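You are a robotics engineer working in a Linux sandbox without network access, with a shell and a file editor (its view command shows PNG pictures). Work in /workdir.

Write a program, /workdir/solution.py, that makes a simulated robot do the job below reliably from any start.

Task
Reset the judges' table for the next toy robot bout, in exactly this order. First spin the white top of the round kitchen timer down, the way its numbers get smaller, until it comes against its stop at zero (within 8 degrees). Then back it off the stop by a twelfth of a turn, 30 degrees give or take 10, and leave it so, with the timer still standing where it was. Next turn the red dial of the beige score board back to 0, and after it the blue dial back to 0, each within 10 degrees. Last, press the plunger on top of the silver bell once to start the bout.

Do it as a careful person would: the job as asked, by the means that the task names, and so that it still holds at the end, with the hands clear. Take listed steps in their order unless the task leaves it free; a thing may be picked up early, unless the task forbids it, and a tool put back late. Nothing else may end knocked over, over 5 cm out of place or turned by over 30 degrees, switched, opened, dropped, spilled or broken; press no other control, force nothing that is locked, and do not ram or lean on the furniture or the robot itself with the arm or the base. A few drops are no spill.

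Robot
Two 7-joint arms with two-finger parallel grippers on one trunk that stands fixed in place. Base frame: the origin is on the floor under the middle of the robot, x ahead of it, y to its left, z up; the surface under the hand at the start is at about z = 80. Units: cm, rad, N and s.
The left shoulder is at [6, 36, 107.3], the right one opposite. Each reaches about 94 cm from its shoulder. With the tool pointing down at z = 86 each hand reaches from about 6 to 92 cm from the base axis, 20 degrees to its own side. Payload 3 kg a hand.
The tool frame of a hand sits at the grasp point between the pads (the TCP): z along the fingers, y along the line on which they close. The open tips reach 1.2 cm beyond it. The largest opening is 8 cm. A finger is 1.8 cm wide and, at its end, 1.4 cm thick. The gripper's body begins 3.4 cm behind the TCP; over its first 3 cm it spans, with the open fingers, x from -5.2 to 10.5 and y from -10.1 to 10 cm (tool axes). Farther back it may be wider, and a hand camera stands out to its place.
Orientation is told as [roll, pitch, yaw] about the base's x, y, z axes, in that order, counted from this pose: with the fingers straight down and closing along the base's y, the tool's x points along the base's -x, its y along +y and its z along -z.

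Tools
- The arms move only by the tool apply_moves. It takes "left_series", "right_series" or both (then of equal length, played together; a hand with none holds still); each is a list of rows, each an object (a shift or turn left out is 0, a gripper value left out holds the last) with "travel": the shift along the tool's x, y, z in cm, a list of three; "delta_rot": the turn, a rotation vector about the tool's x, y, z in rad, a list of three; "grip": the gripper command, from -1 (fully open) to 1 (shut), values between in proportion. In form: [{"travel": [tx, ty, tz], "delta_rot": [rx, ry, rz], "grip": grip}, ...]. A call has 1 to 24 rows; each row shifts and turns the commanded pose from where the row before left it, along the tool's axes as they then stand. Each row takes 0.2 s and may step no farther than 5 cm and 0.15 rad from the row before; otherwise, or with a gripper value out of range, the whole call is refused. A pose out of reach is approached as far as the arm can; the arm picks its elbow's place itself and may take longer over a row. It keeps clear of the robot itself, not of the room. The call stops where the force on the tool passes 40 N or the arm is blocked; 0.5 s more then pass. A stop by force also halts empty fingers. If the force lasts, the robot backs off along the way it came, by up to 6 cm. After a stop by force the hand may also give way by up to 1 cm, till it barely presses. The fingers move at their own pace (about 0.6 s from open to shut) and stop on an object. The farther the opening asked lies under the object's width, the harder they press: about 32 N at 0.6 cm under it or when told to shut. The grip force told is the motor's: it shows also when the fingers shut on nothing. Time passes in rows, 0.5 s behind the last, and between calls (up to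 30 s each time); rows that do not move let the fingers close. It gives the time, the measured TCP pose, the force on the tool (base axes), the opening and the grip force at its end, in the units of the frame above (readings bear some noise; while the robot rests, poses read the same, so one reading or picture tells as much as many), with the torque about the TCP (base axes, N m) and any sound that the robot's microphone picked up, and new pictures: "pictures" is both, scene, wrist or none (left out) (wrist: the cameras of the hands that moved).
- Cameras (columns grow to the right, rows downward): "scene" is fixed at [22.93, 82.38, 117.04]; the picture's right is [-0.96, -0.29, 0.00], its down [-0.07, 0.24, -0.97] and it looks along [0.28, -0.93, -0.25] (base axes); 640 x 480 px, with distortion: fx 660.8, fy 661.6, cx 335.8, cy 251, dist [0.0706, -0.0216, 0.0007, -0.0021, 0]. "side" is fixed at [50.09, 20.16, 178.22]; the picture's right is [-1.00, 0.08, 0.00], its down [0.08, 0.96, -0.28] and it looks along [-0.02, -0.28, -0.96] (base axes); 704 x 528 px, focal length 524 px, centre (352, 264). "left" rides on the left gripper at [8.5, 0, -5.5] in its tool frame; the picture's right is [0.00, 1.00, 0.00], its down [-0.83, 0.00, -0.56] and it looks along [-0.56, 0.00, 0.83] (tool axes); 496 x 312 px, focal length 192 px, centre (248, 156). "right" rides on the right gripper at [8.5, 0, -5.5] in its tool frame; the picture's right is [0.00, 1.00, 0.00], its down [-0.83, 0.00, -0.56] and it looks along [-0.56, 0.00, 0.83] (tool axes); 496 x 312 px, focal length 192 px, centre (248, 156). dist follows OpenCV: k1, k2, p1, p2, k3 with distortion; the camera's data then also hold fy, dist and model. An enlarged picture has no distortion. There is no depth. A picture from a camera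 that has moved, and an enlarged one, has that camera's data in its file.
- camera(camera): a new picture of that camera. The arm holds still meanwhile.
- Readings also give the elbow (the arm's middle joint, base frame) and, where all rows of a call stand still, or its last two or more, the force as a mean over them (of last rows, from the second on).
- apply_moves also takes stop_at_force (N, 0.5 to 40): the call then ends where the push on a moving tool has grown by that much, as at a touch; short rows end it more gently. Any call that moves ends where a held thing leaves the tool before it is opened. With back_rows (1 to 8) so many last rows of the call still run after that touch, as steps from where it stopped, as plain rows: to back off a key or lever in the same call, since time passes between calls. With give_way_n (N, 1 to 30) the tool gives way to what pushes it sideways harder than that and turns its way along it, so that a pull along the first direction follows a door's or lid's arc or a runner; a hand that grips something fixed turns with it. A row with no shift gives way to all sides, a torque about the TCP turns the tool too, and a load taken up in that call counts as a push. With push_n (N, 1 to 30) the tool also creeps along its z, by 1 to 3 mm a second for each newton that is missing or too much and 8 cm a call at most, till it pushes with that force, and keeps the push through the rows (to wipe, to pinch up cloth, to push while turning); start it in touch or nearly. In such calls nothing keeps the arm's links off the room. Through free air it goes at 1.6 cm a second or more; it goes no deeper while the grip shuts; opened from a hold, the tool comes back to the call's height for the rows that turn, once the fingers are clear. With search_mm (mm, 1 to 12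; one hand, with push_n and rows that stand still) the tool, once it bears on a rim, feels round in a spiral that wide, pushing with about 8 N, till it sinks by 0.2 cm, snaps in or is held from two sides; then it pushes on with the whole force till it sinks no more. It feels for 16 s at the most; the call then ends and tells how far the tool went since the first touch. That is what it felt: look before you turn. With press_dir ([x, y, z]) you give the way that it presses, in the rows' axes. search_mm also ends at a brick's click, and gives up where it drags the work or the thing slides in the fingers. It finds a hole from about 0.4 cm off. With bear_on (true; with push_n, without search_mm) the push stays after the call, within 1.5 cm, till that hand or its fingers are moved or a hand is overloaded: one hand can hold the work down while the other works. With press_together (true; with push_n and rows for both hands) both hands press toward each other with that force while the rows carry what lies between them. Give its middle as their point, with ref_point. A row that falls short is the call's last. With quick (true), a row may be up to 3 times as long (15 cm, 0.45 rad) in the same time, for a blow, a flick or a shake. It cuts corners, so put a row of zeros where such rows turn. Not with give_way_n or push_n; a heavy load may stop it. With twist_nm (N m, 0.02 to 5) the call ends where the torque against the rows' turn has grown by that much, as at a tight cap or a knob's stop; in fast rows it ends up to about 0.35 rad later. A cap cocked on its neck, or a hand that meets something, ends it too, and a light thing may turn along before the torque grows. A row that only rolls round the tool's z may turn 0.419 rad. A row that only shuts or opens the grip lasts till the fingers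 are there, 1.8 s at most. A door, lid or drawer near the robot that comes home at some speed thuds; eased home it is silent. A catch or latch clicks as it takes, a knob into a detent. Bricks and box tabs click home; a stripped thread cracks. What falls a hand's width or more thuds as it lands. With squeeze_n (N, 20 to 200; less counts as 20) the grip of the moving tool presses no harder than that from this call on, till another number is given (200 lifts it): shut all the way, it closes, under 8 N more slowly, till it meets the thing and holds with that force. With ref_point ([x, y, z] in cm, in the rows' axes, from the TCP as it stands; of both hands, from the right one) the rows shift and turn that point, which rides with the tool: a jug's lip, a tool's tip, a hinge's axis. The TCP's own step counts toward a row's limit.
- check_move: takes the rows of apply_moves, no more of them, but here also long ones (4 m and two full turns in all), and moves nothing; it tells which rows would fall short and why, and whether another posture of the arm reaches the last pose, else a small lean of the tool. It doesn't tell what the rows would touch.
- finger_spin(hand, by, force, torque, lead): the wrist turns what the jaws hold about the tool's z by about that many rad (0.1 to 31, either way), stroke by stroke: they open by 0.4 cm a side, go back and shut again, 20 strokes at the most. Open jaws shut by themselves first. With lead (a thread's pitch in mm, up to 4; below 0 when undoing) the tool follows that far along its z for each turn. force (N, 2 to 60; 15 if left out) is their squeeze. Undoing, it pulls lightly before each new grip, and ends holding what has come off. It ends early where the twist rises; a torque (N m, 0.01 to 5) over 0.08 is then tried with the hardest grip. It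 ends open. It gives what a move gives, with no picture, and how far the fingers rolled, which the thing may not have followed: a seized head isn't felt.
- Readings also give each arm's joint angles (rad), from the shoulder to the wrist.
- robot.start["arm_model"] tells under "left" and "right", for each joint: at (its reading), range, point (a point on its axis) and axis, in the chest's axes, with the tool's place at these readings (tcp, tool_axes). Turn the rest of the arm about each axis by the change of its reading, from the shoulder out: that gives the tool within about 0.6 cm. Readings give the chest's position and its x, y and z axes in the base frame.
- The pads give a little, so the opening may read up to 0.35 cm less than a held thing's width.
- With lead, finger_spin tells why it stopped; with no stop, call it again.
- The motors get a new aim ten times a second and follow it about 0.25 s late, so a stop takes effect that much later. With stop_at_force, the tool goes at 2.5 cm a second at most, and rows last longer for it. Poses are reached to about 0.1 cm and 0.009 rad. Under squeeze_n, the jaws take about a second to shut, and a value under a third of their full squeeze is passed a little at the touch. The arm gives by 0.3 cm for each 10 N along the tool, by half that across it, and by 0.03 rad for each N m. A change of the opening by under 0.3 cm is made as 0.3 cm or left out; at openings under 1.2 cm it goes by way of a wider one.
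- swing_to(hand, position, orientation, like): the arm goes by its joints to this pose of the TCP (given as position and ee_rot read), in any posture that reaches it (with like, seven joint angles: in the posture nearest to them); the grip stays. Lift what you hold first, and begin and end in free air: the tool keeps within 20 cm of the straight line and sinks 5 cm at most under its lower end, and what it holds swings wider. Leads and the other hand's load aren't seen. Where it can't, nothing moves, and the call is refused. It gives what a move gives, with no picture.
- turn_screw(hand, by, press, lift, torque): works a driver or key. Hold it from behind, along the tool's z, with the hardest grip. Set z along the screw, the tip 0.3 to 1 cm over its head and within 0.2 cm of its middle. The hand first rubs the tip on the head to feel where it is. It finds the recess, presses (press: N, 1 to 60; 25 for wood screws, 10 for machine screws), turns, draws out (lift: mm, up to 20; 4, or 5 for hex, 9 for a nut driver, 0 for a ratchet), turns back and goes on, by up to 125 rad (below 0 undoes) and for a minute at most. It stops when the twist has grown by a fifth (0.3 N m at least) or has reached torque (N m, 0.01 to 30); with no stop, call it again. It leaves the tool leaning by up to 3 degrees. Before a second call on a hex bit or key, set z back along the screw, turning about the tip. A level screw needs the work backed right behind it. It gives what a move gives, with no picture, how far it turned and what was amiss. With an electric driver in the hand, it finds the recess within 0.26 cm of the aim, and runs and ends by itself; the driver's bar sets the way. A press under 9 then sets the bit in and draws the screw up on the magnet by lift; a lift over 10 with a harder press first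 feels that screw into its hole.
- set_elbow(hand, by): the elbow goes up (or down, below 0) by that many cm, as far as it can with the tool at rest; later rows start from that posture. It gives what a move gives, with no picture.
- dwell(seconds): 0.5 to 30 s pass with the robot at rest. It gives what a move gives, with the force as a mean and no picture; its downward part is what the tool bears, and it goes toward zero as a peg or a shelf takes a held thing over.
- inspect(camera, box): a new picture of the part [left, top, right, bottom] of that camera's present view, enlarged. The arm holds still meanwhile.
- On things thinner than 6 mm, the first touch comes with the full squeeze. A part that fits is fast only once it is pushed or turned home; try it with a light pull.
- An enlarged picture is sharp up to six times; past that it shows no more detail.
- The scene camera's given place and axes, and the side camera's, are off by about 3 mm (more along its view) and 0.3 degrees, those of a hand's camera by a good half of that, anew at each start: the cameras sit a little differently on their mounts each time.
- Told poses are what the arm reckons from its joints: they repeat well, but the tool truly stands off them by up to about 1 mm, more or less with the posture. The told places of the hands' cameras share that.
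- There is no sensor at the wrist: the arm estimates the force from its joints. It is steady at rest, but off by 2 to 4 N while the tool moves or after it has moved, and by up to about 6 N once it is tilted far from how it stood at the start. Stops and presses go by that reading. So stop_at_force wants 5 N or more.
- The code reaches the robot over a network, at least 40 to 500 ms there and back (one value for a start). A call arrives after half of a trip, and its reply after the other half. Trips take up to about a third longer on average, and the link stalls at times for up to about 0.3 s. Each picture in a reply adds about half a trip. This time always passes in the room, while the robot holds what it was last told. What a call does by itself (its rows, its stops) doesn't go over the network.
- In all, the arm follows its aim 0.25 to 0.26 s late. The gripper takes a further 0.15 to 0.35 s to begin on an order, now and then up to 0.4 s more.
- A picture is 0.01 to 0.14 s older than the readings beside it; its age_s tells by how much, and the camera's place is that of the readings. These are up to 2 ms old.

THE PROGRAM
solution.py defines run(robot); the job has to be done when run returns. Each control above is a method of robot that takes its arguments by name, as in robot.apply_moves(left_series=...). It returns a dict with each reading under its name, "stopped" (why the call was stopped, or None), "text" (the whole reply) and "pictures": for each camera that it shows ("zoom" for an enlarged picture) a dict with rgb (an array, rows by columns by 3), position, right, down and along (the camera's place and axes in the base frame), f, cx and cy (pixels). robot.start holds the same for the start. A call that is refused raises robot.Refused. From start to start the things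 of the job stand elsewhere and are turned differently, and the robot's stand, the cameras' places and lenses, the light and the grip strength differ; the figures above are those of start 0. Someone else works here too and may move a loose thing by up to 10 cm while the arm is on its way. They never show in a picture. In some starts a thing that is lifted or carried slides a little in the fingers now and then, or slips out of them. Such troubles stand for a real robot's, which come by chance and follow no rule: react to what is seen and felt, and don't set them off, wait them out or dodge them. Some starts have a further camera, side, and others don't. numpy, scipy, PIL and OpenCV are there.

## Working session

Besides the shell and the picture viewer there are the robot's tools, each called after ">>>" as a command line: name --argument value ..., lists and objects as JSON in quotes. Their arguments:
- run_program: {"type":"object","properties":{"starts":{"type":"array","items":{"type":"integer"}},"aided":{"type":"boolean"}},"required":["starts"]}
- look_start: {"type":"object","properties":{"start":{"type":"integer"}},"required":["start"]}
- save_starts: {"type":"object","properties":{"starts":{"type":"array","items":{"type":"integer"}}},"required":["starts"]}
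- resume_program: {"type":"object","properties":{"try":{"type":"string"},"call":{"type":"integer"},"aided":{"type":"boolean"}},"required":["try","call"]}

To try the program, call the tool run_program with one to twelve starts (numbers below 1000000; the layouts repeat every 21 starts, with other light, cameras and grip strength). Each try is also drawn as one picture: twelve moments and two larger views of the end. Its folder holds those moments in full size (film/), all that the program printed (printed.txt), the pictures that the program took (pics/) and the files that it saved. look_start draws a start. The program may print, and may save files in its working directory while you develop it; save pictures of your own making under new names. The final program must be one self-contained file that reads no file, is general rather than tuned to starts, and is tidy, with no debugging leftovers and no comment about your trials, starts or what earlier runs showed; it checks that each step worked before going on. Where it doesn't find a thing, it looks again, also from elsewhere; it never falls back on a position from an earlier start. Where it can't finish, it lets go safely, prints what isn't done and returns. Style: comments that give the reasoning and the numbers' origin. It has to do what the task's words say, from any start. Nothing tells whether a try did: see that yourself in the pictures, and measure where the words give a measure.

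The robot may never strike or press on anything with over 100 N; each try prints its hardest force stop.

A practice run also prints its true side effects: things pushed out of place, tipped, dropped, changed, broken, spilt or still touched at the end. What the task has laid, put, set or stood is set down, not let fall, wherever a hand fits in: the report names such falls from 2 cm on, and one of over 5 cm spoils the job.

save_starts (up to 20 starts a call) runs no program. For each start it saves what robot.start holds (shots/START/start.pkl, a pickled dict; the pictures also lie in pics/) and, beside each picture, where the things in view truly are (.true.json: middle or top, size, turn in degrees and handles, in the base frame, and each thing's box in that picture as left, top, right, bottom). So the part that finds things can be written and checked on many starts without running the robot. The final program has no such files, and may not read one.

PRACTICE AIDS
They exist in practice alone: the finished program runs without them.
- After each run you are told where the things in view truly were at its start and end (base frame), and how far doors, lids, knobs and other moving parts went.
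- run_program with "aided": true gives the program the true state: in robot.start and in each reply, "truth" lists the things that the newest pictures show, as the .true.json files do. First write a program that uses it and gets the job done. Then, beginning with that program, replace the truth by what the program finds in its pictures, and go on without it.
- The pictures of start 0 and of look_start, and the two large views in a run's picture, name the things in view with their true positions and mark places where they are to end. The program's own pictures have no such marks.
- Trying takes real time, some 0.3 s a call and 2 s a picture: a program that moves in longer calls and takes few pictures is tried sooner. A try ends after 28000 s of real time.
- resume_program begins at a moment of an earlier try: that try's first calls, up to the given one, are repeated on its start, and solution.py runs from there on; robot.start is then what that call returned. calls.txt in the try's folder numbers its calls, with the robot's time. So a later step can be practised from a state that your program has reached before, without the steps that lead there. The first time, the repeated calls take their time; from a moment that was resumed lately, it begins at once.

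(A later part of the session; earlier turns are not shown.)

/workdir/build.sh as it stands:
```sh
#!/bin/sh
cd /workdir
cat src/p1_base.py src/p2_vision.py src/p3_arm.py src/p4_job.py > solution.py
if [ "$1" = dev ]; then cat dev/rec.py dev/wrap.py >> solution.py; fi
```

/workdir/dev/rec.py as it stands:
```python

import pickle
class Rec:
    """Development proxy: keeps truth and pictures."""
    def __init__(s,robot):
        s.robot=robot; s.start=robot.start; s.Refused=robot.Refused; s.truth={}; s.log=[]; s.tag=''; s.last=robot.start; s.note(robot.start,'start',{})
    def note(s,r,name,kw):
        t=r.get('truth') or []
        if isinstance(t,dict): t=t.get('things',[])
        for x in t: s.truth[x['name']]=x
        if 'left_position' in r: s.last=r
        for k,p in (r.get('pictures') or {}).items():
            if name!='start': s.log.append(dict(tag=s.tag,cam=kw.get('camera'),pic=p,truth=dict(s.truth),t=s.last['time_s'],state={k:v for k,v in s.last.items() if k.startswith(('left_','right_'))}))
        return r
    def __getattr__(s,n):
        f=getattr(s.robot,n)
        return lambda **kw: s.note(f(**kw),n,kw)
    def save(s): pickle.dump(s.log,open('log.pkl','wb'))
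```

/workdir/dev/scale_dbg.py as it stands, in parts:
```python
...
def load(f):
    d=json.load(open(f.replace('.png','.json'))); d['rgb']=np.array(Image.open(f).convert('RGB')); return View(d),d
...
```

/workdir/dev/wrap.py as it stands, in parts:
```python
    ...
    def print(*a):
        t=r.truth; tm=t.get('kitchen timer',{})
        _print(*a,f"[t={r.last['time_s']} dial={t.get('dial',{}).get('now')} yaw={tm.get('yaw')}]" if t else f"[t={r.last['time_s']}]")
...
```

>>> run_program --starts '[2111,3162,4213,5264,6315,7366,8417,9468,10519,11570]'

```text
start 2111: the program ran to its end; ended at 165 s after 97 calls; force stops 0; side effects: none; picture: runs/029_start2111/film.png
truly, at the start (base frame, cm): dial middle [56.8, -3.2, 84.8], turned to 119.3 degrees (shut 0.0, open 355.0); red score dial middle [63.5, -23.9, 81.7], turned to 80.0 degrees (shut 0.0, open 200.0); blue score dial middle [62.4, -32.9, 81.7], turned to 40.0 degrees (shut 0.0, open 200.0); bell plunger middle [44.9, -19.0, 86.1], slid to -0.0 (shut 0.0, open 0.6); bout bell middle [44.9, -19.0, 82.6], turned -96.0 degrees; kitchen timer middle [56.8, -3.2, 81.7], turned 53.0 degrees; trophy cup middle [70.1, -11.7, 85.3], turned -106.0 degrees; blue armour brick middle [67.0, 21.3, 84.2], turned 4.0 degrees; white flipper toy robot rear wheels middle [67.4, 21.3, 81.1], turned to -0.0 degrees (shut 0.0, open 360.0); white flipper toy robot middle [71.1, 21.6, 81.9], turned 4.0 degrees; grey scoop of the white robot middle [72.8, 21.7, 82.4], turned to -0.0 degrees (shut 0.0, open 70.0); index card middle [77.4, -29.6, 80.0], turned -93.0 degrees; white flipper toy robot front wheels middle [71.8, 21.6, 81.1], turned to -0.0 degrees (shut 0.0, open 360.0)
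truly, at the end (base frame, cm): dial middle [57.1, -3.0, 84.8], turned to 29.2 degrees (shut 0.0, open 355.0); red score dial middle [63.2, -23.8, 81.7], turned to -0.0 degrees (shut 0.0, open 200.0); blue score dial middle [62.2, -32.8, 81.7], turned to -0.0 degrees (shut 0.0, open 200.0); bell plunger middle [44.9, -19.0, 86.1], slid to -0.0 (shut 0.0, open 0.6); bout bell middle [44.9, -19.0, 82.6], turned -96.0 degrees; blue armour brick middle [67.0, 21.3, 84.2], turned 4.0 degrees; green flipper toy robot rear wheels middle [74.2, 58.2, 81.1], turned to -0.0 degrees (shut 0.0, open 360.0); green flipper toy robot middle [77.7, 59.3, 81.9], turned 19.0 degrees; white flipper toy robot rear wheels middle [67.4, 21.3, 81.1], turned to -0.0 degrees (shut 0.0, open 360.0); white flipper toy robot middle [71.1, 21.6, 81.9], turned 4.0 degrees; grey scoop of the green robot middle [79.3, 59.9, 82.4], turned to -0.0 degrees (shut 0.0, open 70.0); green flipper toy robot front wheels middle [78.4, 59.6, 81.1], turned to -0.0 degrees (shut 0.0, open 360.0); grey scoop of the white robot middle [72.8, 21.7, 82.4], turned to -0.0 degrees (shut 0.0, open 70.0); white flipper toy robot front wheels middle [71.8, 21.6, 81.1], turned to -0.0 degrees (shut 0.0, open 360.0)
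truly, parts that move: dial turns from 0 (shut) to 355 (open) degrees: 119.3 at the start, -0 to 119.3 on the way, 29.2 at the end; red score dial turns from 0 (shut) to 200 (open) degrees: 80 at the start, 0 to 80 on the way, -0 at the end; blue score dial turns from 0 (shut) to 200 (open) degrees: 40 at the start, -0 to 40 on the way, -0 at the end; bell plunger slides from 0 (shut) to 6 (open) mm: -0 at the start, -0 to 5.9 on the way, -0 at the end; white flipper toy robot rear wheels turns from 0 (shut) to 360 (open) degrees: -0 at the start, -0 to -0 on the way, -0 at the end; grey scoop of the white robot turns from 0 (shut) to 70 (open) degrees: -0 at the start, -0 to -0 on the way, -0 at the end; white flipper toy robot front wheels turns from 0 (shut) to 360 (open) degrees: -0 at the start, -0 to -0 on the way, -0 at the end; green flipper toy robot rear wheels turns from 0 (shut) to 360 (open) degrees: -0 at the start, -0 to -0 on the way, -0 at the end
The timer shows 115.5 degrees.
The timer shows 0.1 degrees.
The timer shows 36.7 degrees.
The red dial is 79.9 degrees from 0.
The red dial is 0.0 degrees from 0.
The blue dial is 40.3 degrees from 0.
The blue dial is -0.1 degrees from 0.
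The bell is rung.
The table is reset; by now the timer is at about 30 degrees.

start 3162: the program ran to its end; ended at 183 s after 121 calls; force stops 0; side effects: none; picture: runs/029_start3162/film.png
truly, at the start (base frame, cm): dial middle [42.4, 20.1, 84.8], turned to 119.3 degrees (shut 0.0, open 355.0); red score dial middle [71.0, -5.7, 81.7], turned to 80.0 degrees (shut 0.0, open 200.0); blue score dial middle [71.7, -14.7, 81.7], turned to 40.0 degrees (shut 0.0, open 200.0); bell plunger middle [51.8, -4.5, 86.1], slid to -0.0 (shut 0.0, open 0.6); trophy cup middle [75.9, 7.7, 85.3], turned -95.0 degrees; bout bell middle [51.8, -4.5, 82.6], turned -85.0 degrees; kitchen timer middle [42.4, 20.1, 81.7], turned -90.0 degrees; blue armour brick middle [65.6, 39.4, 84.2], turned 15.0 degrees; white flipper toy robot rear wheels middle [66.0, 39.5, 81.1], turned to -0.0 degrees (shut 0.0, open 360.0); white flipper toy robot middle [69.6, 40.4, 81.9], turned 15.0 degrees; grey scoop of the white robot middle [71.2, 40.9, 82.4], turned to -0.0 degrees (shut 0.0, open 70.0); white flipper toy robot front wheels middle [70.2, 40.6, 81.1], turned to -0.0 degrees (shut 0.0, open 360.0)
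truly, at the end (base frame, cm): dial middle [42.8, 19.9, 84.8], turned to 25.5 degrees (shut 0.0, open 355.0); red score dial middle [70.7, -5.6, 81.7], turned to 0.6 degrees (shut 0.0, open 200.0); blue score dial middle [71.5, -14.6, 81.7], turned to 0.1 degrees (shut 0.0, open 200.0); bell plunger middle [51.8, -4.5, 86.1], slid to -0.0 (shut 0.0, open 0.6); blue armour brick middle [65.6, 39.4, 84.2], turned 15.0 degrees; white flipper toy robot rear wheels middle [66.0, 39.5, 81.1], turned to -0.0 degrees (shut 0.0, open 360.0); white flipper toy robot middle [69.6, 40.4, 81.9], turned 15.0 degrees; grey scoop of the white robot middle [71.2, 40.9, 82.4], turned to -0.0 degrees (shut 0.0, open 70.0); white flipper toy robot front wheels middle [70.2, 40.6, 81.1], turned to -0.0 degrees (shut 0.0, open 360.0); kitchen timer middle [42.8, 19.9, 81.7], turned -70.0 degrees
truly, parts that move: dial turns from 0 (shut) to 355 (open) degrees: 119.3 at the start, -0 to 119.3 on the way, 25.5 at the end; red score dial turns from 0 (shut) to 200 (open) degrees: 80 at the start, 0.6 to 80 on the way, 0.6 at the end; blue score dial turns from 0 (shut) to 200 (open) degrees: 40 at the start, -0 to 40 on the way, 0.1 at the end; bell plunger slides from 0 (shut) to 6 (open) mm: -0 at the start, -0 to 6 on the way, -0 at the end; white flipper toy robot rear wheels turns from 0 (shut) to 360 (open) degrees: -0 at the start, -0 to -0 on the way, -0 at the end; grey scoop of the white robot turns from 0 (shut) to 70 (open) degrees: -0 at the start, -0 to -0 on the way, -0 at the end; white flipper toy robot front wheels turns from 0 (shut) to 360 (open) degrees: -0 at the start, -0 to -0 on the way, -0 at the end
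The timer shows 115.0 degrees.
The timer shows 10.0 degrees.
The timer shows 0.0 degrees.
The timer shows 33.0 degrees.
The red dial is 79.3 degrees from 0.
The red dial is 0.2 degrees from 0.
The blue dial is 40.4 degrees from 0.
The blue dial is -0.1 degrees from 0.
The bell is rung.
The table is reset; by now the timer is at about 26 degrees.

start 4213: the program ran to its end; ended at 179 s after 116 calls; force stops 0; side effects: none; picture: runs/029_start4213/film.png
truly, at the start (base frame, cm): dial middle [47.7, 19.4, 84.8], turned to 119.3 degrees (shut 0.0, open 355.0); red score dial middle [64.1, -8.8, 81.7], turned to 80.0 degrees (shut 0.0, open 200.0); blue score dial middle [64.8, -17.7, 81.7], turned to 40.0 degrees (shut 0.0, open 200.0); bell plunger middle [45.0, -7.6, 86.1], slid to -0.0 (shut 0.0, open 0.6); trophy cup middle [59.6, 20.0, 85.3], turned -95.0 degrees; blue armour brick middle [58.7, 36.3, 84.2], turned 15.0 degrees; kitchen timer middle [47.7, 19.4, 81.7], turned -47.0 degrees; white flipper toy robot middle [62.7, 37.3, 81.9], turned 15.0 degrees; white flipper toy robot rear wheels middle [59.1, 36.4, 81.1], turned to -0.0 degrees (shut 0.0, open 360.0); grey scoop of the white robot middle [64.3, 37.8, 82.4], turned to -0.0 degrees (shut 0.0, open 70.0); white flipper toy robot front wheels middle [63.3, 37.5, 81.1], turned to -0.0 degrees (shut 0.0, open 360.0); bout bell middle [45.0, -7.6, 82.6], turned -85.0 degrees; sponge middle [76.3, 41.3, 81.6]
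truly, at the end (base frame, cm): dial middle [48.0, 19.1, 84.8], turned to 28.5 degrees (shut 0.0, open 355.0); red score dial middle [63.9, -8.6, 81.7], turned to 0.4 degrees (shut 0.0, open 200.0); blue score dial middle [64.7, -17.7, 81.7], turned to -0.0 degrees (shut 0.0, open 200.0); bell plunger middle [44.9, -7.6, 86.1], slid to -0.0 (shut 0.0, open 0.6); blue armour brick middle [58.7, 36.3, 84.2], turned 15.0 degrees; white flipper toy robot rear wheels middle [59.1, 36.4, 81.1], turned to -0.0 degrees (shut 0.0, open 360.0); white flipper toy robot middle [62.7, 37.3, 81.9], turned 15.0 degrees; grey scoop of the white robot middle [64.3, 37.8, 82.4], turned to -0.0 degrees (shut 0.0, open 70.0); white flipper toy robot front wheels middle [63.3, 37.5, 81.1], turned to -0.0 degrees (shut 0.0, open 360.0); trophy cup middle [59.6, 20.0, 85.3], turned -95.0 degrees; kitchen timer middle [48.0, 19.1, 81.7], turned -43.0 degrees; sponge middle [76.3, 41.3, 81.6]; green flipper toy robot rear wheels middle [58.5, 73.8, 81.1], turned to -0.0 degrees (shut 0.0, open 360.0); green flipper toy robot middle [61.7, 75.7, 81.9], turned 30.0 degrees; green flipper toy robot front wheels middle [62.3, 76.0, 81.1], turned to -0.0 degrees (shut 0.0, open 360.0)
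truly, parts that move: dial turns from 0 (shut) to 355 (open) degrees: 119.3 at the start, -0 to 119.3 on the way, 28.5 at the end; red score dial turns from 0 (shut) to 200 (open) degrees: 80 at the start, 0.4 to 80 on the way, 0.4 at the end; blue score dial turns from 0 (shut) to 200 (open) degrees: 40 at the start, -0 to 40 on the way, -0 at the end; bell plunger slides from 0 (shut) to 6 (open) mm: -0 at the start, -0 to 5.2 on the way, -0 at the end; white flipper toy robot rear wheels turns from 0 (shut) to 360 (open) degrees: -0 at the start, -0 to -0 on the way, -0 at the end; grey scoop of the white robot turns from 0 (shut) to 70 (open) degrees: -0 at the start, -0 to -0 on the way, -0 at the end; white flipper toy robot front wheels turns from 0 (shut) to 360 (open) degrees: -0 at the start, -0 to -0 on the way, -0 at the end; green flipper toy robot rear wheels turns from 0 (shut) to 360 (open) degrees: -0 at the start, -0 to -0 on the way, -0 at the end
The timer shows 115.4 degrees.
The timer shows 51.7 degrees.
The timer shows 0.3 degrees.
The timer shows 35.0 degrees.
The red dial is 79.5 degrees from 0.
The red dial is 0.4 degrees from 0.
The blue dial is 40.4 degrees from 0.
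The blue dial is -0.1 degrees from 0.
The bell is rung.
The table is reset; by now the timer is at about 29 degrees.

start 5264: the program ran to its end; ended at 210 s after 112 calls; force stops 0; side effects: none; picture: runs/029_start5264/film.png
truly, at the start (base frame, cm): dial middle [52.4, 19.7, 84.8], turned to 119.2 degrees (shut 0.0, open 355.0); red score dial middle [68.9, -12.0, 81.7], turned to 80.0 degrees (shut 0.0, open 200.0); blue score dial middle [69.1, -21.0, 81.7], turned to 40.0 degrees (shut 0.0, open 200.0); bell plunger middle [49.9, -9.6, 86.1], slid to -0.0 (shut 0.0, open 0.6); trophy cup middle [66.4, 8.5, 85.3], turned -99.0 degrees; blue armour brick middle [66.4, 33.3, 84.2], turned 11.0 degrees; kitchen timer middle [52.4, 19.7, 81.7], turned 39.0 degrees; white flipper toy robot middle [70.4, 34.1, 81.9], turned 11.0 degrees; grey scoop of the white robot middle [72.0, 34.4, 82.4], turned to -0.0 degrees (shut 0.0, open 70.0); white flipper toy robot rear wheels middle [66.7, 33.4, 81.1], turned to -0.0 degrees (shut 0.0, open 360.0); bout bell middle [49.9, -9.6, 82.6], turned -89.0 degrees; sponge middle [84.2, 37.3, 81.6]; index card middle [83.5, -15.8, 80.0], turned -86.0 degrees
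truly, at the end (base frame, cm): dial middle [52.6, 19.6, 84.8], turned to 28.6 degrees (shut 0.0, open 355.0); red score dial middle [68.7, -11.8, 81.7], turned to 0.5 degrees (shut 0.0, open 200.0); blue score dial middle [68.9, -21.0, 81.7], turned to -0.0 degrees (shut 0.0, open 200.0); bell plunger middle [49.9, -9.6, 86.1], slid to -0.0 (shut 0.0, open 0.6); blue armour brick middle [66.4, 33.3, 84.2], turned 11.0 degrees; white flipper toy robot rear wheels middle [66.7, 33.4, 81.1], turned to -0.0 degrees (shut 0.0, open 360.0); white flipper toy robot middle [70.4, 34.1, 81.9], turned 11.0 degrees; grey scoop of the white robot middle [72.0, 34.4, 82.4], turned to -0.0 degrees (shut 0.0, open 70.0); kitchen timer middle [52.6, 19.6, 81.7], turned 43.0 degrees; blue armour brick middle [68.2, 70.6, 84.2], turned 26.0 degrees; green flipper toy robot rear wheels middle [68.5, 70.8, 81.1], turned to -0.0 degrees (shut 0.0, open 360.0); green flipper toy robot middle [71.8, 72.4, 81.9], turned 26.0 degrees
truly, parts that move: dial turns from 0 (shut) to 355 (open) degrees: 119.2 at the start, -0 to 119.2 on the way, 28.6 at the end; red score dial turns from 0 (shut) to 200 (open) degrees: 80 at the start, 0.3 to 80 on the way, 0.5 at the end; blue score dial turns from 0 (shut) to 200 (open) degrees: 40 at the start, -0 to 40 on the way, -0 at the end; bell plunger slides from 0 (shut) to 6 (open) mm: -0 at the start, -0 to 6 on the way, -0 at the end; grey scoop of the white robot turns from 0 (shut) to 70 (open) degrees: -0 at the start, -0 to -0 on the way, -0 at the end; white flipper toy robot rear wheels turns from 0 (shut) to 360 (open) degrees: -0 at the start, -0 to -0 on the way, -0 at the end; green flipper toy robot rear wheels turns from 0 (shut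) to 360 (open) degrees: -0 at the start, -0 to -0 on the way, -0 at the end; white flipper toy robot front wheels turns from 0 (shut) to 360 (open) degrees: -0 at the start, -0 to -0 on the way, -0 at the end
The timer shows 113.5 degrees.
The timer shows 0.0 degrees.
The timer shows 36.5 degrees.
The red dial is 79.5 degrees from 0.
The red dial is 0.3 degrees from 0.
The blue dial is 40.1 degrees from 0.
The blue dial is -0.0 degrees from 0.
The bell is rung.
The table is reset; by now the timer is at about 28 degrees.

start 6315: the program ran to its end; ended at 176 s after 111 calls; force stops 0; side effects: none; picture: runs/029_start6315/film.png
truly, at the start (base frame, cm): dial middle [41.4, 28.6, 84.8], turned to 119.3 degrees (shut 0.0, open 355.0); red score dial middle [62.9, -11.5, 81.7], turned to 80.0 degrees (shut 0.0, open 200.0); blue score dial middle [62.6, -20.5, 81.7], turned to 40.0 degrees (shut 0.0, open 200.0); bell plunger middle [43.9, -8.2, 86.1], slid to -0.0 (shut 0.0, open 0.6); bout bell middle [43.9, -8.2, 82.6], turned -91.0 degrees; trophy cup middle [55.3, 1.6, 85.3], turned -101.0 degrees; blue armour brick middle [62.3, 33.9, 84.2], turned 9.0 degrees; kitchen timer middle [41.4, 28.6, 81.7], turned -118.0 degrees; white flipper toy robot rear wheels middle [62.7, 34.0, 81.1], turned to -0.0 degrees (shut 0.0, open 360.0); white flipper toy robot middle [66.3, 34.5, 81.9], turned 9.0 degrees; grey scoop of the white robot middle [68.0, 34.8, 82.4], turned to -0.0 degrees (shut 0.0, open 70.0); index card middle [77.3, -15.9, 80.0], turned -88.0 degrees; white flipper toy robot front wheels middle [67.0, 34.6, 81.1], turned to -0.0 degrees (shut 0.0, open 360.0); sponge middle [80.3, 37.1, 81.6]; marker pen middle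 [85.5, -5.5, 80.9], turned -9.0 degrees; ink pad middle [91.7, -19.2, 80.8], turned -91.0 degrees
truly, at the end (base frame, cm): dial middle [41.3, 28.6, 84.8], turned to 27.9 degrees (shut 0.0, open 355.0); red score dial middle [62.6, -11.3, 81.7], turned to 0.2 degrees (shut 0.0, open 200.0); blue score dial middle [62.4, -20.4, 81.7], turned to -0.0 degrees (shut 0.0, open 200.0); bell plunger middle [43.9, -8.2, 86.1], slid to -0.0 (shut 0.0, open 0.6); blue armour brick middle [62.3, 33.9, 84.2], turned 9.0 degrees; kitchen timer middle [41.3, 28.6, 81.7], turned -109.0 degrees; white flipper toy robot rear wheels middle [62.7, 34.0, 81.1], turned to -0.0 degrees (shut 0.0, open 360.0); white flipper toy robot middle [66.3, 34.5, 81.9], turned 9.0 degrees; grey scoop of the white robot middle [68.0, 34.8, 82.4], turned to -0.0 degrees (shut 0.0, open 70.0); white flipper toy robot front wheels middle [67.0, 34.6, 81.1], turned to -0.0 degrees (shut 0.0, open 360.0); blue armour brick middle [65.7, 71.1, 84.2], turned 24.0 degrees; green flipper toy robot rear wheels middle [66.1, 71.3, 81.1], turned to -0.0 degrees (shut 0.0, open 360.0); green flipper toy robot middle [69.5, 72.8, 81.9], turned 24.0 degrees; sponge middle [80.3, 37.1, 81.6]
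truly, parts that move: dial turns from 0 (shut) to 355 (open) degrees: 119.3 at the start, -0 to 119.3 on the way, 27.9 at the end; red score dial turns from 0 (shut) to 200 (open) degrees: 80 at the start, 0.2 to 80 on the way, 0.2 at the end; blue score dial turns from 0 (shut) to 200 (open) degrees: 40 at the start, -0 to 40 on the way, -0 at the end; bell plunger slides from 0 (shut) to 6 (open) mm: -0 at the start, -0 to 6 on the way, -0 at the end; white flipper toy robot rear wheels turns from 0 (shut) to 360 (open) degrees: -0 at the start, -0 to -0 on the way, -0 at the end; grey scoop of the white robot turns from 0 (shut) to 70 (open) degrees: -0 at the start, -0 to -0 on the way, -0 at the end; white flipper toy robot front wheels turns from 0 (shut) to 360 (open) degrees: -0 at the start, -0 to -0 on the way, -0 at the end; green flipper toy robot rear wheels turns from 0 (shut) to 360 (open) degrees: -0 at the start, -0 to -0 on the way, -0 at the end
The timer shows 114.4 degrees.
The timer shows 0.0 degrees.
The timer shows 36.2 degrees.
The red dial is 79.5 degrees from 0.
The red dial is 40.0 degrees from 0.
The red dial is -0.2 degrees from 0.
The blue dial is 40.0 degrees from 0.
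The blue dial is -0.2 degrees from 0.
The bell is rung.
The table is reset; by now the timer is at about 28 degrees.

start 7366: the program ran to its end; ended at 154 s after 107 calls; force stops 0; side effects: none; picture: runs/029_start7366/film.png
truly, at the start (base frame, cm): dial middle [46.5, 30.5, 84.8], turned to 119.3 degrees (shut 0.0, open 355.0); red score dial middle [63.4, -8.4, 81.7], turned to 80.0 degrees (shut 0.0, open 200.0); blue score dial middle [64.1, -17.4, 81.7], turned to 40.0 degrees (shut 0.0, open 200.0); bell plunger middle [44.3, -7.1, 86.1], slid to -0.0 (shut 0.0, open 0.6); blue armour brick middle [58.4, 36.7, 84.2], turned 15.0 degrees; grey scoop of the white robot middle [64.0, 38.1, 82.4], turned to -0.0 degrees (shut 0.0, open 70.0); white flipper toy robot middle [62.3, 37.7, 81.9], turned 15.0 degrees; white flipper toy robot rear wheels middle [58.8, 36.8, 81.1], turned to -0.0 degrees (shut 0.0, open 360.0); kitchen timer middle [46.5, 30.5, 81.7], turned -59.0 degrees; trophy cup middle [72.5, 5.2, 85.3], turned -95.0 degrees; sponge middle [76.0, 41.6, 81.6]; bout bell middle [44.3, -7.1, 82.6], turned -85.0 degrees; rubber stamp middle [90.7, 8.7, 83.8], turned -77.0 degrees; index card middle [78.2, -11.4, 80.0], turned -82.0 degrees; marker pen middle [85.4, -0.3, 80.9], turned -3.0 degrees
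truly, at the end (base frame, cm): dial middle [46.6, 30.5, 84.8], turned to 29.5 degrees (shut 0.0, open 355.0); red score dial middle [63.2, -8.3, 81.7], turned to 0.2 degrees (shut 0.0, open 200.0); blue score dial middle [63.9, -17.4, 81.7], turned to -0.0 degrees (shut 0.0, open 200.0); bell plunger middle [44.2, -7.1, 86.1], slid to -0.0 (shut 0.0, open 0.6); blue armour brick middle [58.4, 36.7, 84.2], turned 15.0 degrees; white flipper toy robot rear wheels middle [58.8, 36.8, 81.1], turned to -0.0 degrees (shut 0.0, open 360.0); kitchen timer middle [46.6, 30.5, 81.7], turned -53.0 degrees; white flipper toy robot middle [62.3, 37.7, 81.9], turned 15.0 degrees; grey scoop of the white robot middle [64.0, 38.1, 82.4], turned to -0.0 degrees (shut 0.0, open 70.0); sponge middle [76.0, 41.6, 81.6]
truly, parts that move: dial turns from 0 (shut) to 355 (open) degrees: 119.3 at the start, -0 to 119.3 on the way, 29.5 at the end; red score dial turns from 0 (shut) to 200 (open) degrees: 80 at the start, 0.2 to 80 on the way, 0.2 at the end; blue score dial turns from 0 (shut) to 200 (open) degrees: 40 at the start, -0 to 40 on the way, -0 at the end; bell plunger slides from 0 (shut) to 6 (open) mm: -0 at the start, -0 to 6 on the way, -0 at the end; grey scoop of the white robot turns from 0 (shut) to 70 (open) degrees: -0 at the start, -0 to -0 on the way, -0 at the end; white flipper toy robot rear wheels turns from 0 (shut) to 360 (open) degrees: -0 at the start, -0 to -0 on the way, -0 at the end; white flipper toy robot front wheels turns from 0 (shut) to 360 (open) degrees: -0 at the start, -0 to -0 on the way, -0 at the end
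The timer shows 115.1 degrees.
The timer shows 0.0 degrees.
The timer shows 35.6 degrees.
The red dial is 79.8 degrees from 0.
The red dial is 0.3 degrees from 0.
The blue dial is 40.5 degrees from 0.
The blue dial is -0.1 degrees from 0.
The bell is rung.
The table is reset; by now the timer is at about 29 degrees.

start 8417: the program ran to its end; ended at 145 s after 100 calls; force stops 0; side effects: none; picture: runs/029_start8417/film.png
truly, at the start (base frame, cm): dial middle [35.7, 45.4, 84.8], turned to 119.3 degrees (shut 0.0, open 355.0); red score dial middle [57.5, -12.7, 81.7], turned to 80.0 degrees (shut 0.0, open 200.0); blue score dial middle [56.4, -21.6, 81.7], turned to 40.0 degrees (shut 0.0, open 200.0); bell plunger middle [38.9, -7.9, 86.1], slid to -0.0 (shut 0.0, open 0.6); index card middle [71.4, -18.3, 80.0], turned -93.0 degrees; blue armour brick middle [60.7, 32.6, 84.2], turned 4.0 degrees; grey scoop of the white robot middle [66.5, 33.0, 82.4], turned to -0.0 degrees (shut 0.0, open 70.0); white flipper toy robot middle [64.8, 32.9, 81.9], turned 4.0 degrees; bout bell middle [38.9, -7.9, 82.6], turned -96.0 degrees; white flipper toy robot rear wheels middle [61.1, 32.6, 81.1], turned to -0.0 degrees (shut 0.0, open 360.0); trophy cup middle [58.3, 14.9, 85.3], turned -106.0 degrees; marker pen middle [80.5, -8.7, 80.9], turned -14.0 degrees; ink pad middle [85.5, -22.8, 80.8], turned -96.0 degrees; sponge middle [79.0, 34.2, 81.6]; rubber stamp middle [87.3, -0.9, 83.8], turned -88.0 degrees; kitchen timer middle [35.7, 45.4, 81.7], turned 3.0 degrees
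truly, at the end (base frame, cm): dial middle [35.7, 45.4, 84.8], turned to 28.1 degrees (shut 0.0, open 355.0); red score dial middle [57.2, -12.5, 81.7], turned to 0.4 degrees (shut 0.0, open 200.0); blue score dial middle [56.3, -21.6, 81.7], turned to 0.1 degrees (shut 0.0, open 200.0); bell plunger middle [38.9, -7.8, 86.1], slid to -0.0 (shut 0.0, open 0.6); kitchen timer middle [35.7, 45.4, 81.7], turned 9.0 degrees; blue armour brick middle [60.7, 32.6, 84.2], turned 4.0 degrees; white flipper toy robot rear wheels middle [61.1, 32.6, 81.1], turned to -0.0 degrees (shut 0.0, open 360.0); white flipper toy robot middle [64.8, 32.9, 81.9], turned 4.0 degrees; grey scoop of the white robot middle [66.5, 33.0, 82.4], turned to -0.0 degrees (shut 0.0, open 70.0); blue armour brick middle [67.3, 69.3, 84.2], turned 19.0 degrees; green flipper toy robot rear wheels middle [67.7, 69.5, 81.1], turned to -0.0 degrees (shut 0.0, open 360.0); trophy cup middle [58.3, 14.9, 85.3], turned -106.0 degrees; green flipper toy robot middle [71.2, 70.7, 81.9], turned 19.0 degrees; sponge middle [79.0, 34.2, 81.6]; grey scoop of the green robot middle [72.8, 71.2, 82.4], turned to -0.0 degrees (shut 0.0, open 70.0); green flipper toy robot front wheels middle [71.9, 70.9, 81.1], turned to -0.0 degrees (shut 0.0, open 360.0)
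truly, parts that move: dial turns from 0 (shut) to 355 (open) degrees: 119.3 at the start, 1 to 119.3 on the way, 28.1 at the end; red score dial turns from 0 (shut) to 200 (open) degrees: 80 at the start, 0.2 to 80 on the way, 0.4 at the end; blue score dial turns from 0 (shut) to 200 (open) degrees: 40 at the start, 0.1 to 40 on the way, 0.1 at the end; bell plunger slides from 0 (shut) to 6 (open) mm: -0 at the start, -0 to 6 on the way, -0 at the end; grey scoop of the white robot turns from 0 (shut) to 70 (open) degrees: -0 at the start, -0 to -0 on the way, -0 at the end; white flipper toy robot rear wheels turns from 0 (shut) to 360 (open) degrees: -0 at the start, -0 to -0 on the way, -0 at the end; green flipper toy robot rear wheels turns from 0 (shut) to 360 (open) degrees: -0 at the start, -0 to -0 on the way, -0 at the end; grey scoop of the green robot turns from 0 (shut) to 70 (open) degrees: -0 at the start, -0 to -0 on the way, -0 at the end
The timer shows 114.6 degrees.
The timer shows 1.2 degrees.
The timer shows 33.9 degrees.
The red dial is 79.3 degrees from 0.
The red dial is 0.1 degrees from 0.
The blue dial is 40.0 degrees from 0.
The blue dial is -0.1 degrees from 0.
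The bell is rung.
The table is reset; by now the timer is at about 28 degrees.

start 9468: the program ran to its end; ended at 201 s after 122 calls; force stops 0; side effects: none; picture: runs/029_start9468/film.png
truly, at the start (base frame, cm): dial middle [50.4, 26.9, 84.8], turned to 119.3 degrees (shut 0.0, open 355.0); red score dial middle [70.0, -8.4, 81.7], turned to 80.0 degrees (shut 0.0, open 200.0); blue score dial middle [70.4, -17.4, 81.7], turned to 40.0 degrees (shut 0.0, open 200.0); bell plunger middle [50.9, -6.4, 86.1], slid to -0.0 (shut 0.0, open 0.6); kitchen timer middle [50.4, 26.9, 81.7], turned -28.0 degrees; blue armour brick middle [66.4, 36.8, 84.2], turned 13.0 degrees; bout bell middle [50.9, -6.4, 82.6], turned -87.0 degrees; white flipper toy robot rear wheels middle [66.8, 36.9, 81.1], turned to -0.0 degrees (shut 0.0, open 360.0); trophy cup middle [60.6, 4.0, 85.3], turned -97.0 degrees; white flipper toy robot middle [70.4, 37.7, 81.9], turned 13.0 degrees; grey scoop of the white robot middle [72.1, 38.1, 82.4], turned to -0.0 degrees (shut 0.0, open 70.0)
truly, at the end (base frame, cm): dial middle [50.8, 27.2, 84.8], turned to 26.8 degrees (shut 0.0, open 355.0); red score dial middle [69.8, -8.3, 81.7], turned to 0.2 degrees (shut 0.0, open 200.0); blue score dial middle [70.2, -17.4, 81.7], turned to -0.0 degrees (shut 0.0, open 200.0); bell plunger middle [50.9, -6.4, 86.1], slid to -0.0 (shut 0.0, open 0.6); blue armour brick middle [66.4, 36.8, 84.2], turned 13.0 degrees; kitchen timer middle [50.8, 27.2, 81.7], turned -20.0 degrees; white flipper toy robot rear wheels middle [66.8, 36.9, 81.1], turned to -0.0 degrees (shut 0.0, open 360.0); white flipper toy robot middle [70.4, 37.7, 81.9], turned 13.0 degrees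; grey scoop of the white robot middle [72.1, 38.1, 82.4], turned to -0.0 degrees (shut 0.0, open 70.0)
truly, parts that move: dial turns from 0 (shut) to 355 (open) degrees: 119.3 at the start, -0 to 119.3 on the way, 26.8 at the end; red score dial turns from 0 (shut) to 200 (open) degrees: 80 at the start, 0.2 to 80 on the way, 0.2 at the end; blue score dial turns from 0 (shut) to 200 (open) degrees: 40 at the start, -0 to 40 on the way, -0 at the end; bell plunger slides from 0 (shut) to 6 (open) mm: -0 at the start, -0 to 6 on the way, -0 at the end; white flipper toy robot rear wheels turns from 0 (shut) to 360 (open) degrees: -0 at the start, -0 to -0 on the way, -0 at the end; grey scoop of the white robot turns from 0 (shut) to 70 (open) degrees: -0 at the start, -0 to -0 on the way, -0 at the end; white flipper toy robot front wheels turns from 0 (shut) to 360 (open) degrees: -0 at the start, -0 to -0 on the way, -0 at the end; kitchen scale tare button slides from 0 (shut) to 2 (open) mm: -0 at the start, -0 to -0 on the way, -0 at the end
The timer shows 114.0 degrees.
The timer shows 0.4 degrees.
The timer shows 36.1 degrees.
The red dial is 79.1 degrees from 0.
The red dial is 40.3 degrees from 0.
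The red dial is -0.1 degrees from 0.
The blue dial is 40.1 degrees from 0.
The blue dial is -0.2 degrees from 0.
The bell is rung.
The table is reset; by now the timer is at about 27 degrees.

start 10519: the program ran to its end; ended at 152 s after 98 calls; force stops 0; side effects: none; picture: runs/029_start10519/film.png
truly, at the start (base frame, cm): dial middle [49.9, 16.2, 84.8], turned to 119.3 degrees (shut 0.0, open 355.0); red score dial middle [69.4, -11.4, 81.7], turned to 80.0 degrees (shut 0.0, open 200.0); blue score dial middle [69.9, -20.4, 81.7], turned to 40.0 degrees (shut 0.0, open 200.0); bell plunger middle [50.3, -9.7, 86.1], slid to -0.0 (shut 0.0, open 0.6); kitchen timer middle [49.9, 16.2, 81.7], turned -161.0 degrees; trophy cup middle [66.4, 6.5, 85.3], turned -97.0 degrees; blue armour brick middle [65.3, 33.8, 84.2], turned 13.0 degrees; bout bell middle [50.3, -9.7, 82.6], turned -87.0 degrees; white flipper toy robot rear wheels middle [65.7, 33.9, 81.1], turned to -0.0 degrees (shut 0.0, open 360.0); white flipper toy robot middle [69.3, 34.7, 81.9], turned 13.0 degrees; grey scoop of the white robot middle [71.0, 35.1, 82.4], turned to -0.0 degrees (shut 0.0, open 70.0); white flipper toy robot front wheels middle [70.0, 34.9, 81.1], turned to -0.0 degrees (shut 0.0, open 360.0)
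truly, at the end (base frame, cm): dial middle [49.9, 16.3, 84.8], turned to 29.4 degrees (shut 0.0, open 355.0); red score dial middle [69.2, -11.3, 81.7], turned to 0.5 degrees (shut 0.0, open 200.0); blue score dial middle [69.7, -20.4, 81.7], turned to -0.0 degrees (shut 0.0, open 200.0); bell plunger middle [50.3, -9.7, 86.1], slid to -0.0 (shut 0.0, open 0.6); blue armour brick middle [65.3, 33.8, 84.2], turned 13.0 degrees; white flipper toy robot rear wheels middle [65.7, 33.9, 81.1], turned to -0.0 degrees (shut 0.0, open 360.0); white flipper toy robot middle [69.3, 34.7, 81.9], turned 13.0 degrees; grey scoop of the white robot middle [71.0, 35.1, 82.4], turned to -0.0 degrees (shut 0.0, open 70.0); white flipper toy robot front wheels middle [70.0, 34.9, 81.1], turned to -0.0 degrees (shut 0.0, open 360.0); kitchen timer middle [49.9, 16.3, 81.7], turned -153.0 degrees; green flipper toy robot rear wheels middle [66.2, 71.3, 81.1], turned to -0.0 degrees (shut 0.0, open 360.0); green flipper toy robot middle [69.5, 73.1, 81.9], turned 28.0 degrees
truly, parts that move: dial turns from 0 (shut) to 355 (open) degrees: 119.3 at the start, -0 to 119.3 on the way, 29.4 at the end; red score dial turns from 0 (shut) to 200 (open) degrees: 80 at the start, 0.5 to 80 on the way, 0.5 at the end; blue score dial turns from 0 (shut) to 200 (open) degrees: 40 at the start, -0 to 40 on the way, -0 at the end; bell plunger slides from 0 (shut) to 6 (open) mm: -0 at the start, -0 to 6 on the way, -0 at the end; white flipper toy robot rear wheels turns from 0 (shut) to 360 (open) degrees: -0 at the start, -0 to -0 on the way, -0 at the end; grey scoop of the white robot turns from 0 (shut) to 70 (open) degrees: -0 at the start, -0 to -0 on the way, -0 at the end; white flipper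 toy robot front wheels turns from 0 (shut) to 360 (open) degrees: -0 at the start, -0 to -0 on the way, -0 at the end; green flipper toy robot rear wheels turns from 0 (shut) to 360 (open) degrees: -0 at the start, -0 to -0 on the way, -0 at the end
The timer shows 116.4 degrees.
The timer shows 0.0 degrees.
The timer shows 36.2 degrees.
The red dial is 79.4 degrees from 0.
The red dial is 0.2 degrees from 0.
The blue dial is 40.2 degrees from 0.
The blue dial is -0.3 degrees from 0.
The bell is rung.
The table is reset; by now the timer is at about 29 degrees.

start 11570: the program ran to its end; ended at 152 s after 93 calls; force stops 0; side effects: none; picture: runs/029_start11570/film.png
truly, at the start (base frame, cm): dial middle [42.4, 21.2, 84.8], turned to 119.3 degrees (shut 0.0, open 355.0); red score dial middle [61.8, -17.7, 81.7], turned to 80.0 degrees (shut 0.0, open 200.0); blue score dial middle [61.7, -26.7, 81.7], turned to 40.0 degrees (shut 0.0, open 200.0); bell plunger middle [42.8, -14.7, 86.1], slid to -0.0 (shut 0.0, open 0.6); blue armour brick middle [60.6, 27.7, 84.2], turned 10.0 degrees; kitchen timer middle [42.4, 21.2, 81.7], turned -179.0 degrees; white flipper toy robot rear wheels middle [60.9, 27.7, 81.1], turned to -0.0 degrees (shut 0.0, open 360.0); white flipper toy robot middle [64.6, 28.3, 81.9], turned 10.0 degrees; grey scoop of the white robot middle [66.3, 28.6, 82.4], turned to -0.0 degrees (shut 0.0, open 70.0); white flipper toy robot front wheels middle [65.3, 28.5, 81.1], turned to -0.0 degrees (shut 0.0, open 360.0); bout bell middle [42.8, -14.7, 82.6], turned -90.0 degrees; trophy cup middle [59.8, -8.0, 85.3], turned -100.0 degrees; index card middle [76.3, -21.9, 80.0], turned -87.0 degrees; sponge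 middle [78.5, 31.1, 81.6]
truly, at the end (base frame, cm): dial middle [42.4, 21.2, 84.8], turned to 26.8 degrees (shut 0.0, open 355.0); red score dial middle [61.6, -17.5, 81.7], turned to 1.2 degrees (shut 0.0, open 200.0); blue score dial middle [61.5, -26.7, 81.7], turned to 0.1 degrees (shut 0.0, open 200.0); bell plunger middle [42.8, -14.8, 86.1], slid to -0.0 (shut 0.0, open 0.6); blue armour brick middle [60.6, 27.7, 84.2], turned 10.0 degrees; white flipper toy robot rear wheels middle [60.9, 27.7, 81.1], turned to -0.0 degrees (shut 0.0, open 360.0); white flipper toy robot middle [64.6, 28.3, 81.9], turned 10.0 degrees; grey scoop of the white robot middle [66.3, 28.6, 82.4], turned to -0.0 degrees (shut 0.0, open 70.0); white flipper toy robot front wheels middle [65.3, 28.5, 81.1], turned to -0.0 degrees (shut 0.0, open 360.0); green flipper toy robot rear wheels middle [63.8, 65.1, 81.1], turned to -0.0 degrees (shut 0.0, open 360.0); kitchen timer middle [42.4, 21.2, 81.7], turned -174.0 degrees; green flipper toy robot middle [67.2, 66.6, 81.9], turned 25.0 degrees; grey scoop of the green robot middle [68.7, 67.3, 82.4], turned to -0.0 degrees (shut 0.0, open 70.0); green flipper toy robot front wheels middle [67.8, 66.9, 81.1], turned to -0.0 degrees (shut 0.0, open 360.0); bout bell middle [42.8, -14.8, 82.6], turned -90.0 degrees; sponge middle [78.5, 31.1, 81.6]
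truly, parts that move: dial turns from 0 (shut) to 355 (open) degrees: 119.3 at the start, -0 to 119.3 on the way, 26.8 at the end; red score dial turns from 0 (shut) to 200 (open) degrees: 80 at the start, 0.9 to 80 on the way, 1.2 at the end; blue score dial turns from 0 (shut) to 200 (open) degrees: 40 at the start, -0 to 40 on the way, 0.1 at the end; bell plunger slides from 0 (shut) to 6 (open) mm: -0 at the start, -0 to 5.8 on the way, -0 at the end; white flipper toy robot rear wheels turns from 0 (shut) to 360 (open) degrees: -0 at the start, -0 to -0 on the way, -0 at the end; grey scoop of the white robot turns from 0 (shut) to 70 (open) degrees: -0 at the start, -0 to -0 on the way, -0 at the end; white flipper toy robot front wheels turns from 0 (shut) to 360 (open) degrees: -0 at the start, -0 to -0 on the way, -0 at the end; green flipper toy robot rear wheels turns from 0 (shut) to 360 (open) degrees: -0 at the start, -0 to -0 on the way, -0 at the end
The timer shows 116.0 degrees.
The timer shows 0.0 degrees.
The timer shows 34.1 degrees.
The red dial is 79.1 degrees from 0.
The red dial is 1.5 degrees from 0.
The blue dial is 40.3 degrees from 0.
The blue dial is 0.0 degrees from 0.
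The bell is rung.
The table is reset; by now the timer is at about 27 degrees.
```

```bash
cd /workdir && cp solution.py dev/solution_v2.py && ./build.sh dev
```

```text
(no output)
```

>>> run_program --starts '[3162]' --aided true

```text
start 3162: the program ran to its end; ended at 197 s after 130 calls; force stops 0; side effects: none; picture: runs/030_start3162/film.png
truly, at the start (base frame, cm): dial middle [42.4, 20.1, 84.8], turned to 119.3 degrees (shut 0.0, open 355.0); red score dial middle [71.0, -5.7, 81.7], turned to 80.0 degrees (shut 0.0, open 200.0); blue score dial middle [71.7, -14.7, 81.7], turned to 40.0 degrees (shut 0.0, open 200.0); bell plunger middle [51.8, -4.5, 86.1], slid to -0.0 (shut 0.0, open 0.6); trophy cup middle [75.9, 7.7, 85.3], turned -95.0 degrees; bout bell middle [51.8, -4.5, 82.6], turned -85.0 degrees; kitchen timer middle [42.4, 20.1, 81.7], turned -90.0 degrees; blue armour brick middle [65.6, 39.4, 84.2], turned 15.0 degrees; white flipper toy robot rear wheels middle [66.0, 39.5, 81.1], turned to -0.0 degrees (shut 0.0, open 360.0); white flipper toy robot middle [69.6, 40.4, 81.9], turned 15.0 degrees; grey scoop of the white robot middle [71.2, 40.9, 82.4], turned to -0.0 degrees (shut 0.0, open 70.0); white flipper toy robot front wheels middle [70.2, 40.6, 81.1], turned to -0.0 degrees (shut 0.0, open 360.0)
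truly, at the end (base frame, cm): dial middle [43.0, 19.9, 84.8], turned to 27.0 degrees (shut 0.0, open 355.0); red score dial middle [70.7, -5.6, 81.7], turned to 0.7 degrees (shut 0.0, open 200.0); blue score dial middle [71.5, -14.6, 81.7], turned to 0.0 degrees (shut 0.0, open 200.0); bell plunger middle [51.8, -4.5, 86.1], slid to -0.0 (shut 0.0, open 0.6); blue armour brick middle [65.6, 39.4, 84.2], turned 15.0 degrees; white flipper toy robot rear wheels middle [66.0, 39.5, 81.1], turned to -0.0 degrees (shut 0.0, open 360.0); white flipper toy robot middle [69.6, 40.4, 81.9], turned 15.0 degrees; grey scoop of the white robot middle [71.2, 40.9, 82.4], turned to -0.0 degrees (shut 0.0, open 70.0); white flipper toy robot front wheels middle [70.2, 40.6, 81.1], turned to -0.0 degrees (shut 0.0, open 360.0); kitchen timer middle [43.0, 19.9, 81.7], turned -74.0 degrees
truly, parts that move: dial turns from 0 (shut) to 355 (open) degrees: 119.3 at the start, -0 to 119.3 on the way, 27 at the end; red score dial turns from 0 (shut) to 200 (open) degrees: 80 at the start, 0.6 to 80 on the way, 0.7 at the end; blue score dial turns from 0 (shut) to 200 (open) degrees: 40 at the start, -0 to 40 on the way, 0 at the end; bell plunger slides from 0 (shut) to 6 (open) mm: -0 at the start, -0 to 5.9 on the way, -0 at the end; white flipper toy robot rear wheels turns from 0 (shut) to 360 (open) degrees: -0 at the start, -0 to -0 on the way, -0 at the end; grey scoop of the white robot turns from 0 (shut) to 70 (open) degrees: -0 at the start, -0 to -0 on the way, -0 at the end; white flipper toy robot front wheels turns from 0 (shut) to 360 (open) degrees: -0 at the start, -0 to -0 on the way, -0 at the end
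    scale side -68.8 -68.9 mark None zero None t 37.9 pic 15
    scale side 21.2 21.3 mark None zero 63.8 t 40.6 pic 17
    scale side 111.2 111.3 mark None zero 65.4 t 44.1 pic 19
    scale side 78.8 78.5 mark None zero 65.1 t 46.2 pic 21
    scale side -158.8 -159.2 mark -179.7 zero None t 50.5 pic 23
    scale side 165.3 165.1 mark -179.9 zero None t 52.6 pic 25
The timer shows 115.0 degrees. [t=52.6 dial=114.0 yaw=-90.0]
    bear_down 25 z85.34 grip 27.6 open 6.1
    spin 122 pitch -0.02 None F[-3.6, 3.7, 25.9] M0.0 z85.2 None
    scale side -155.6 -156.2 mark -161.2 zero -171.6 t 72.6 pic 28
    scale side -176.2 -176.2 mark -160.7 zero -171.2 t 74.7 pic 30
The timer shows 10.6 degrees. [t=74.7 dial=10.0 yaw=-71.0]
    bear_down 23 z85.28 grip 27.3 open 6.1
    spin 16 pitch 0.00 None F[-2.5, 2.0, 21.1] M-0.18 z85.21 None
    scale side -137.9 -138.3 mark -155.3 zero -155.4 t 91.1 pic 33
The timer shows 0.1 degrees. [t=91.1 dial=0.0 yaw=-65.0]
    bear_down 23 z85.25 grip 26.9 open 6.14
    spin -37 pitch -0.00 None F[0.6, 1.3, 20.7] M0.06 z85.21 None
    scale side -175.3 -175.8 mark -162.3 zero 168.1 t 107.4 pic 36
The timer shows 29.6 degrees. [t=107.4 dial=29.4 yaw=-73.0]
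    bear_down 26 z85.3 grip 27.2 open 6.1
    spin -8 pitch -0.00 None F[-3.7, 3.2, 25.3] M0.08 z85.3 None
    scale side 178.1 178.1 mark -163.5 zero 161.7 t 123.0 pic 39
The timer shows 34.8 degrees. [t=123.0 dial=34.4 yaw=-74.0]
The red dial is 79.4 degrees from 0. [t=138.0 dial=32.9 yaw=-74.0]
    spin 79 pitch 0.00 None F[-0.8, -1.3, -0.1] M0.14 z82.77 click, click
The red dial is 0.4 degrees from 0. [t=154.4 dial=31.2 yaw=-74.0]
The blue dial is 40.4 degrees from 0. [t=165.5 dial=30.1 yaw=-74.0]
    STOP right stopped in row 6 (right hand): the torque grew by the amount asked; the commanded pose is now the measured one at [ 71.54 -14.66  82.72] [1.3, -0.5, -0.5] [-0.12, 0.12, -0.13] [0.035, 0.771, 0.328, 1.621, -0.323, 0.799, -1.297] 6 {'twist_nm': 0.4}
    spin 40 pitch 0.00 stopped in row 6 (right hand): the torque grew by the amount asked; the commanded pose is now the measured one F[1.3, -0.5, -0.5] M-0.13 z82.72 click
The blue dial is -0.2 degrees from 0. [t=182.4 dial=28.4 yaw=-74.0]
    bell None 87.07 [-0.8, -1.6, 3.4] 'click'
The bell is rung. [t=193.5 dial=27.3 yaw=-74.0]
The table is reset; by now the timer is at about 27 degrees. [t=196.5 dial=27.0 yaw=-74.0]
```

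```bash
cd /workdir && python - <<'EOF'
import pickle,numpy as np
L=pickle.load(open('runs/030_start3162/log.pkl','rb'))
for i,l in enumerate(L[10:40],11):
    t=l['truth'].get('kitchen timer',{}); s=l['state']
    print(i,l['t'],{k:v for k,v in t.items() if k in('middle','yaw')},s['left_position'],s['left_ee_rot'])
print(L[20]['truth']['kitchen timer'],L[20]['truth']['dial'])
EOF
sed -n 30,62p runs/030_start3162/calls.txt; ls runs/030_start3162
```

```text
11 22.9 {'yaw': -90.0} [47.88, 46.02, 109.95] [0.0, -0.003, 0.0]
12 27.3 {'yaw': -90.0} [47.88, 46.03, 109.96] [0.0, -0.003, 0.0]
13 27.3 {'yaw': -90.0} [47.88, 46.03, 109.96] [0.0, -0.003, 0.0]
14 37.9 {'yaw': -90.0} [41.23, 10.46, 96.99] [0.003, -0.194, 2.463]
15 37.9 {'yaw': -90.0} [41.23, 10.46, 96.99] [0.003, -0.194, 2.463]
16 40.6 {'yaw': -90.0} [49.02, 22.71, 97.03] [0.0, -0.19, -2.772]
17 40.6 {'yaw': -90.0} [49.02, 22.71, 97.03] [0.0, -0.19, -2.772]
18 44.1 {'yaw': -90.0} [40.06, 26.62, 97.03] [0.004, -0.194, -1.201]
19 44.1 {'yaw': -90.0} [40.06, 26.62, 97.03] [0.004, -0.194, -1.201]
20 46.2 {'yaw': -90.0} [43.98, 26.76, 96.91] [-0.005, -0.189, -1.763]
21 46.2 {'yaw': -90.0} [43.98, 26.76, 96.91] [-0.005, -0.189, -1.763]
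22 50.5 {'yaw': -90.0} [34.9, 17.33, 94.83] [-0.007, 0.061, 0.37]
23 50.5 {'yaw': -90.0} [34.9, 17.33, 94.83] [-0.007, 0.061, 0.37]
24 52.6 {'yaw': -90.0} [34.58, 22.33, 102.6] [0.007, -0.033, -0.26]
25 52.6 {'yaw': -90.0} [34.58, 22.33, 102.6] [0.007, -0.033, -0.26]
26 54.8 {'yaw': -90.0} [42.58, 20.15, 93.48] [-0.004, -0.002, -0.874]
27 72.6 {'yaw': -71.0} [36.31, 17.41, 97.02] [-0.004, -0.193, 0.431]
28 72.6 {'yaw': -71.0} [36.31, 17.41, 97.02] [-0.004, -0.193, 0.431]
29 74.7 {'yaw': -71.0} [34.62, 19.54, 94.8] [0.002, 0.057, 0.064]
30 74.7 {'yaw': -71.0} [34.62, 19.54, 94.8] [0.002, 0.057, 0.064]
31 76.2 {'yaw': -71.0} [42.84, 20.14, 93.45] [0.0, 0.007, 0.009]
32 91.1 {'yaw': -65.0} [37.71, 15.6, 97.07] [-0.002, -0.194, 0.74]
33 91.1 {'yaw': -65.0} [37.71, 15.6, 97.07] [-0.002, -0.194, 0.74]
34 92.6 {'yaw': -65.0} [42.93, 20.04, 93.43] [0.002, 0.005, 0.695]
35 107.4 {'yaw': -73.0} [34.82, 19.49, 94.77] [0.002, 0.058, 0.086]
36 107.4 {'yaw': -73.0} [34.82, 19.49, 94.77] [0.002, 0.058, 0.086]
37 108.9 {'yaw': -73.0} [43.12, 19.93, 93.44] [-0.003, 0.002, 0.003]
38 123.0 {'yaw': -74.0} [34.96, 20.25, 94.8] [0.0, 0.054, -0.03]
39 123.0 {'yaw': -74.0} [34.96, 20.25, 94.8] [0.0, 0.054, -0.03]
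40 128.9 {'yaw': -74.0} [48.02, 45.95, 110.01] [0.003, -0.004, -0.002]
{'name': 'kitchen timer', 'centre': [42.4, 20.1, 81.7], 'size': [6.2, 6.2, 3.4], 'yaw': -90.0, 'tilt': 0, 'foot_top_z': [80.0, 83.4]} {'name': 'dial', 'centre': [42.4, 20.1, 84.8], 'moves': 'turns', 'axis': [0.0, 0.0, -1.0], 'pivot': [42.4, 20.1, 83.9], 'now': 114.6, 'shut_open': [0.0, 355.0]}
30 40.9 s inspect
31 44.1 s apply_moves
32 44.2 s inspect
33 44.4 s inspect
34 46.2 s apply_moves
35 46.3 s inspect
36 46.5 s inspect
37 50.5 s apply_moves
38 50.6 s inspect
39 50.8 s inspect
40 52.6 s apply_moves
41 52.7 s inspect
42 52.9 s inspect
43 54.8 s apply_moves
44 54.9 s inspect
45 58.8 s apply_moves
46 60.4 s apply_moves
47 61.8 s apply_moves
48 63.2 s apply_moves
49 64.6 s apply_moves
50 68.4 s apply_moves
51 70.0 s apply_moves
52 72.6 s apply_moves
53 72.7 s inspect
54 72.8 s inspect
55 74.7 s apply_moves
56 74.8 s inspect
57 74.9 s inspect
58 76.2 s apply_moves
59 76.3 s inspect
60 80.2 s apply_moves
61 82.3 s apply_moves
62 83.7 s apply_moves
calls.txt
film
film.png
log.pkl
pics
printed.txt
solution.py
```

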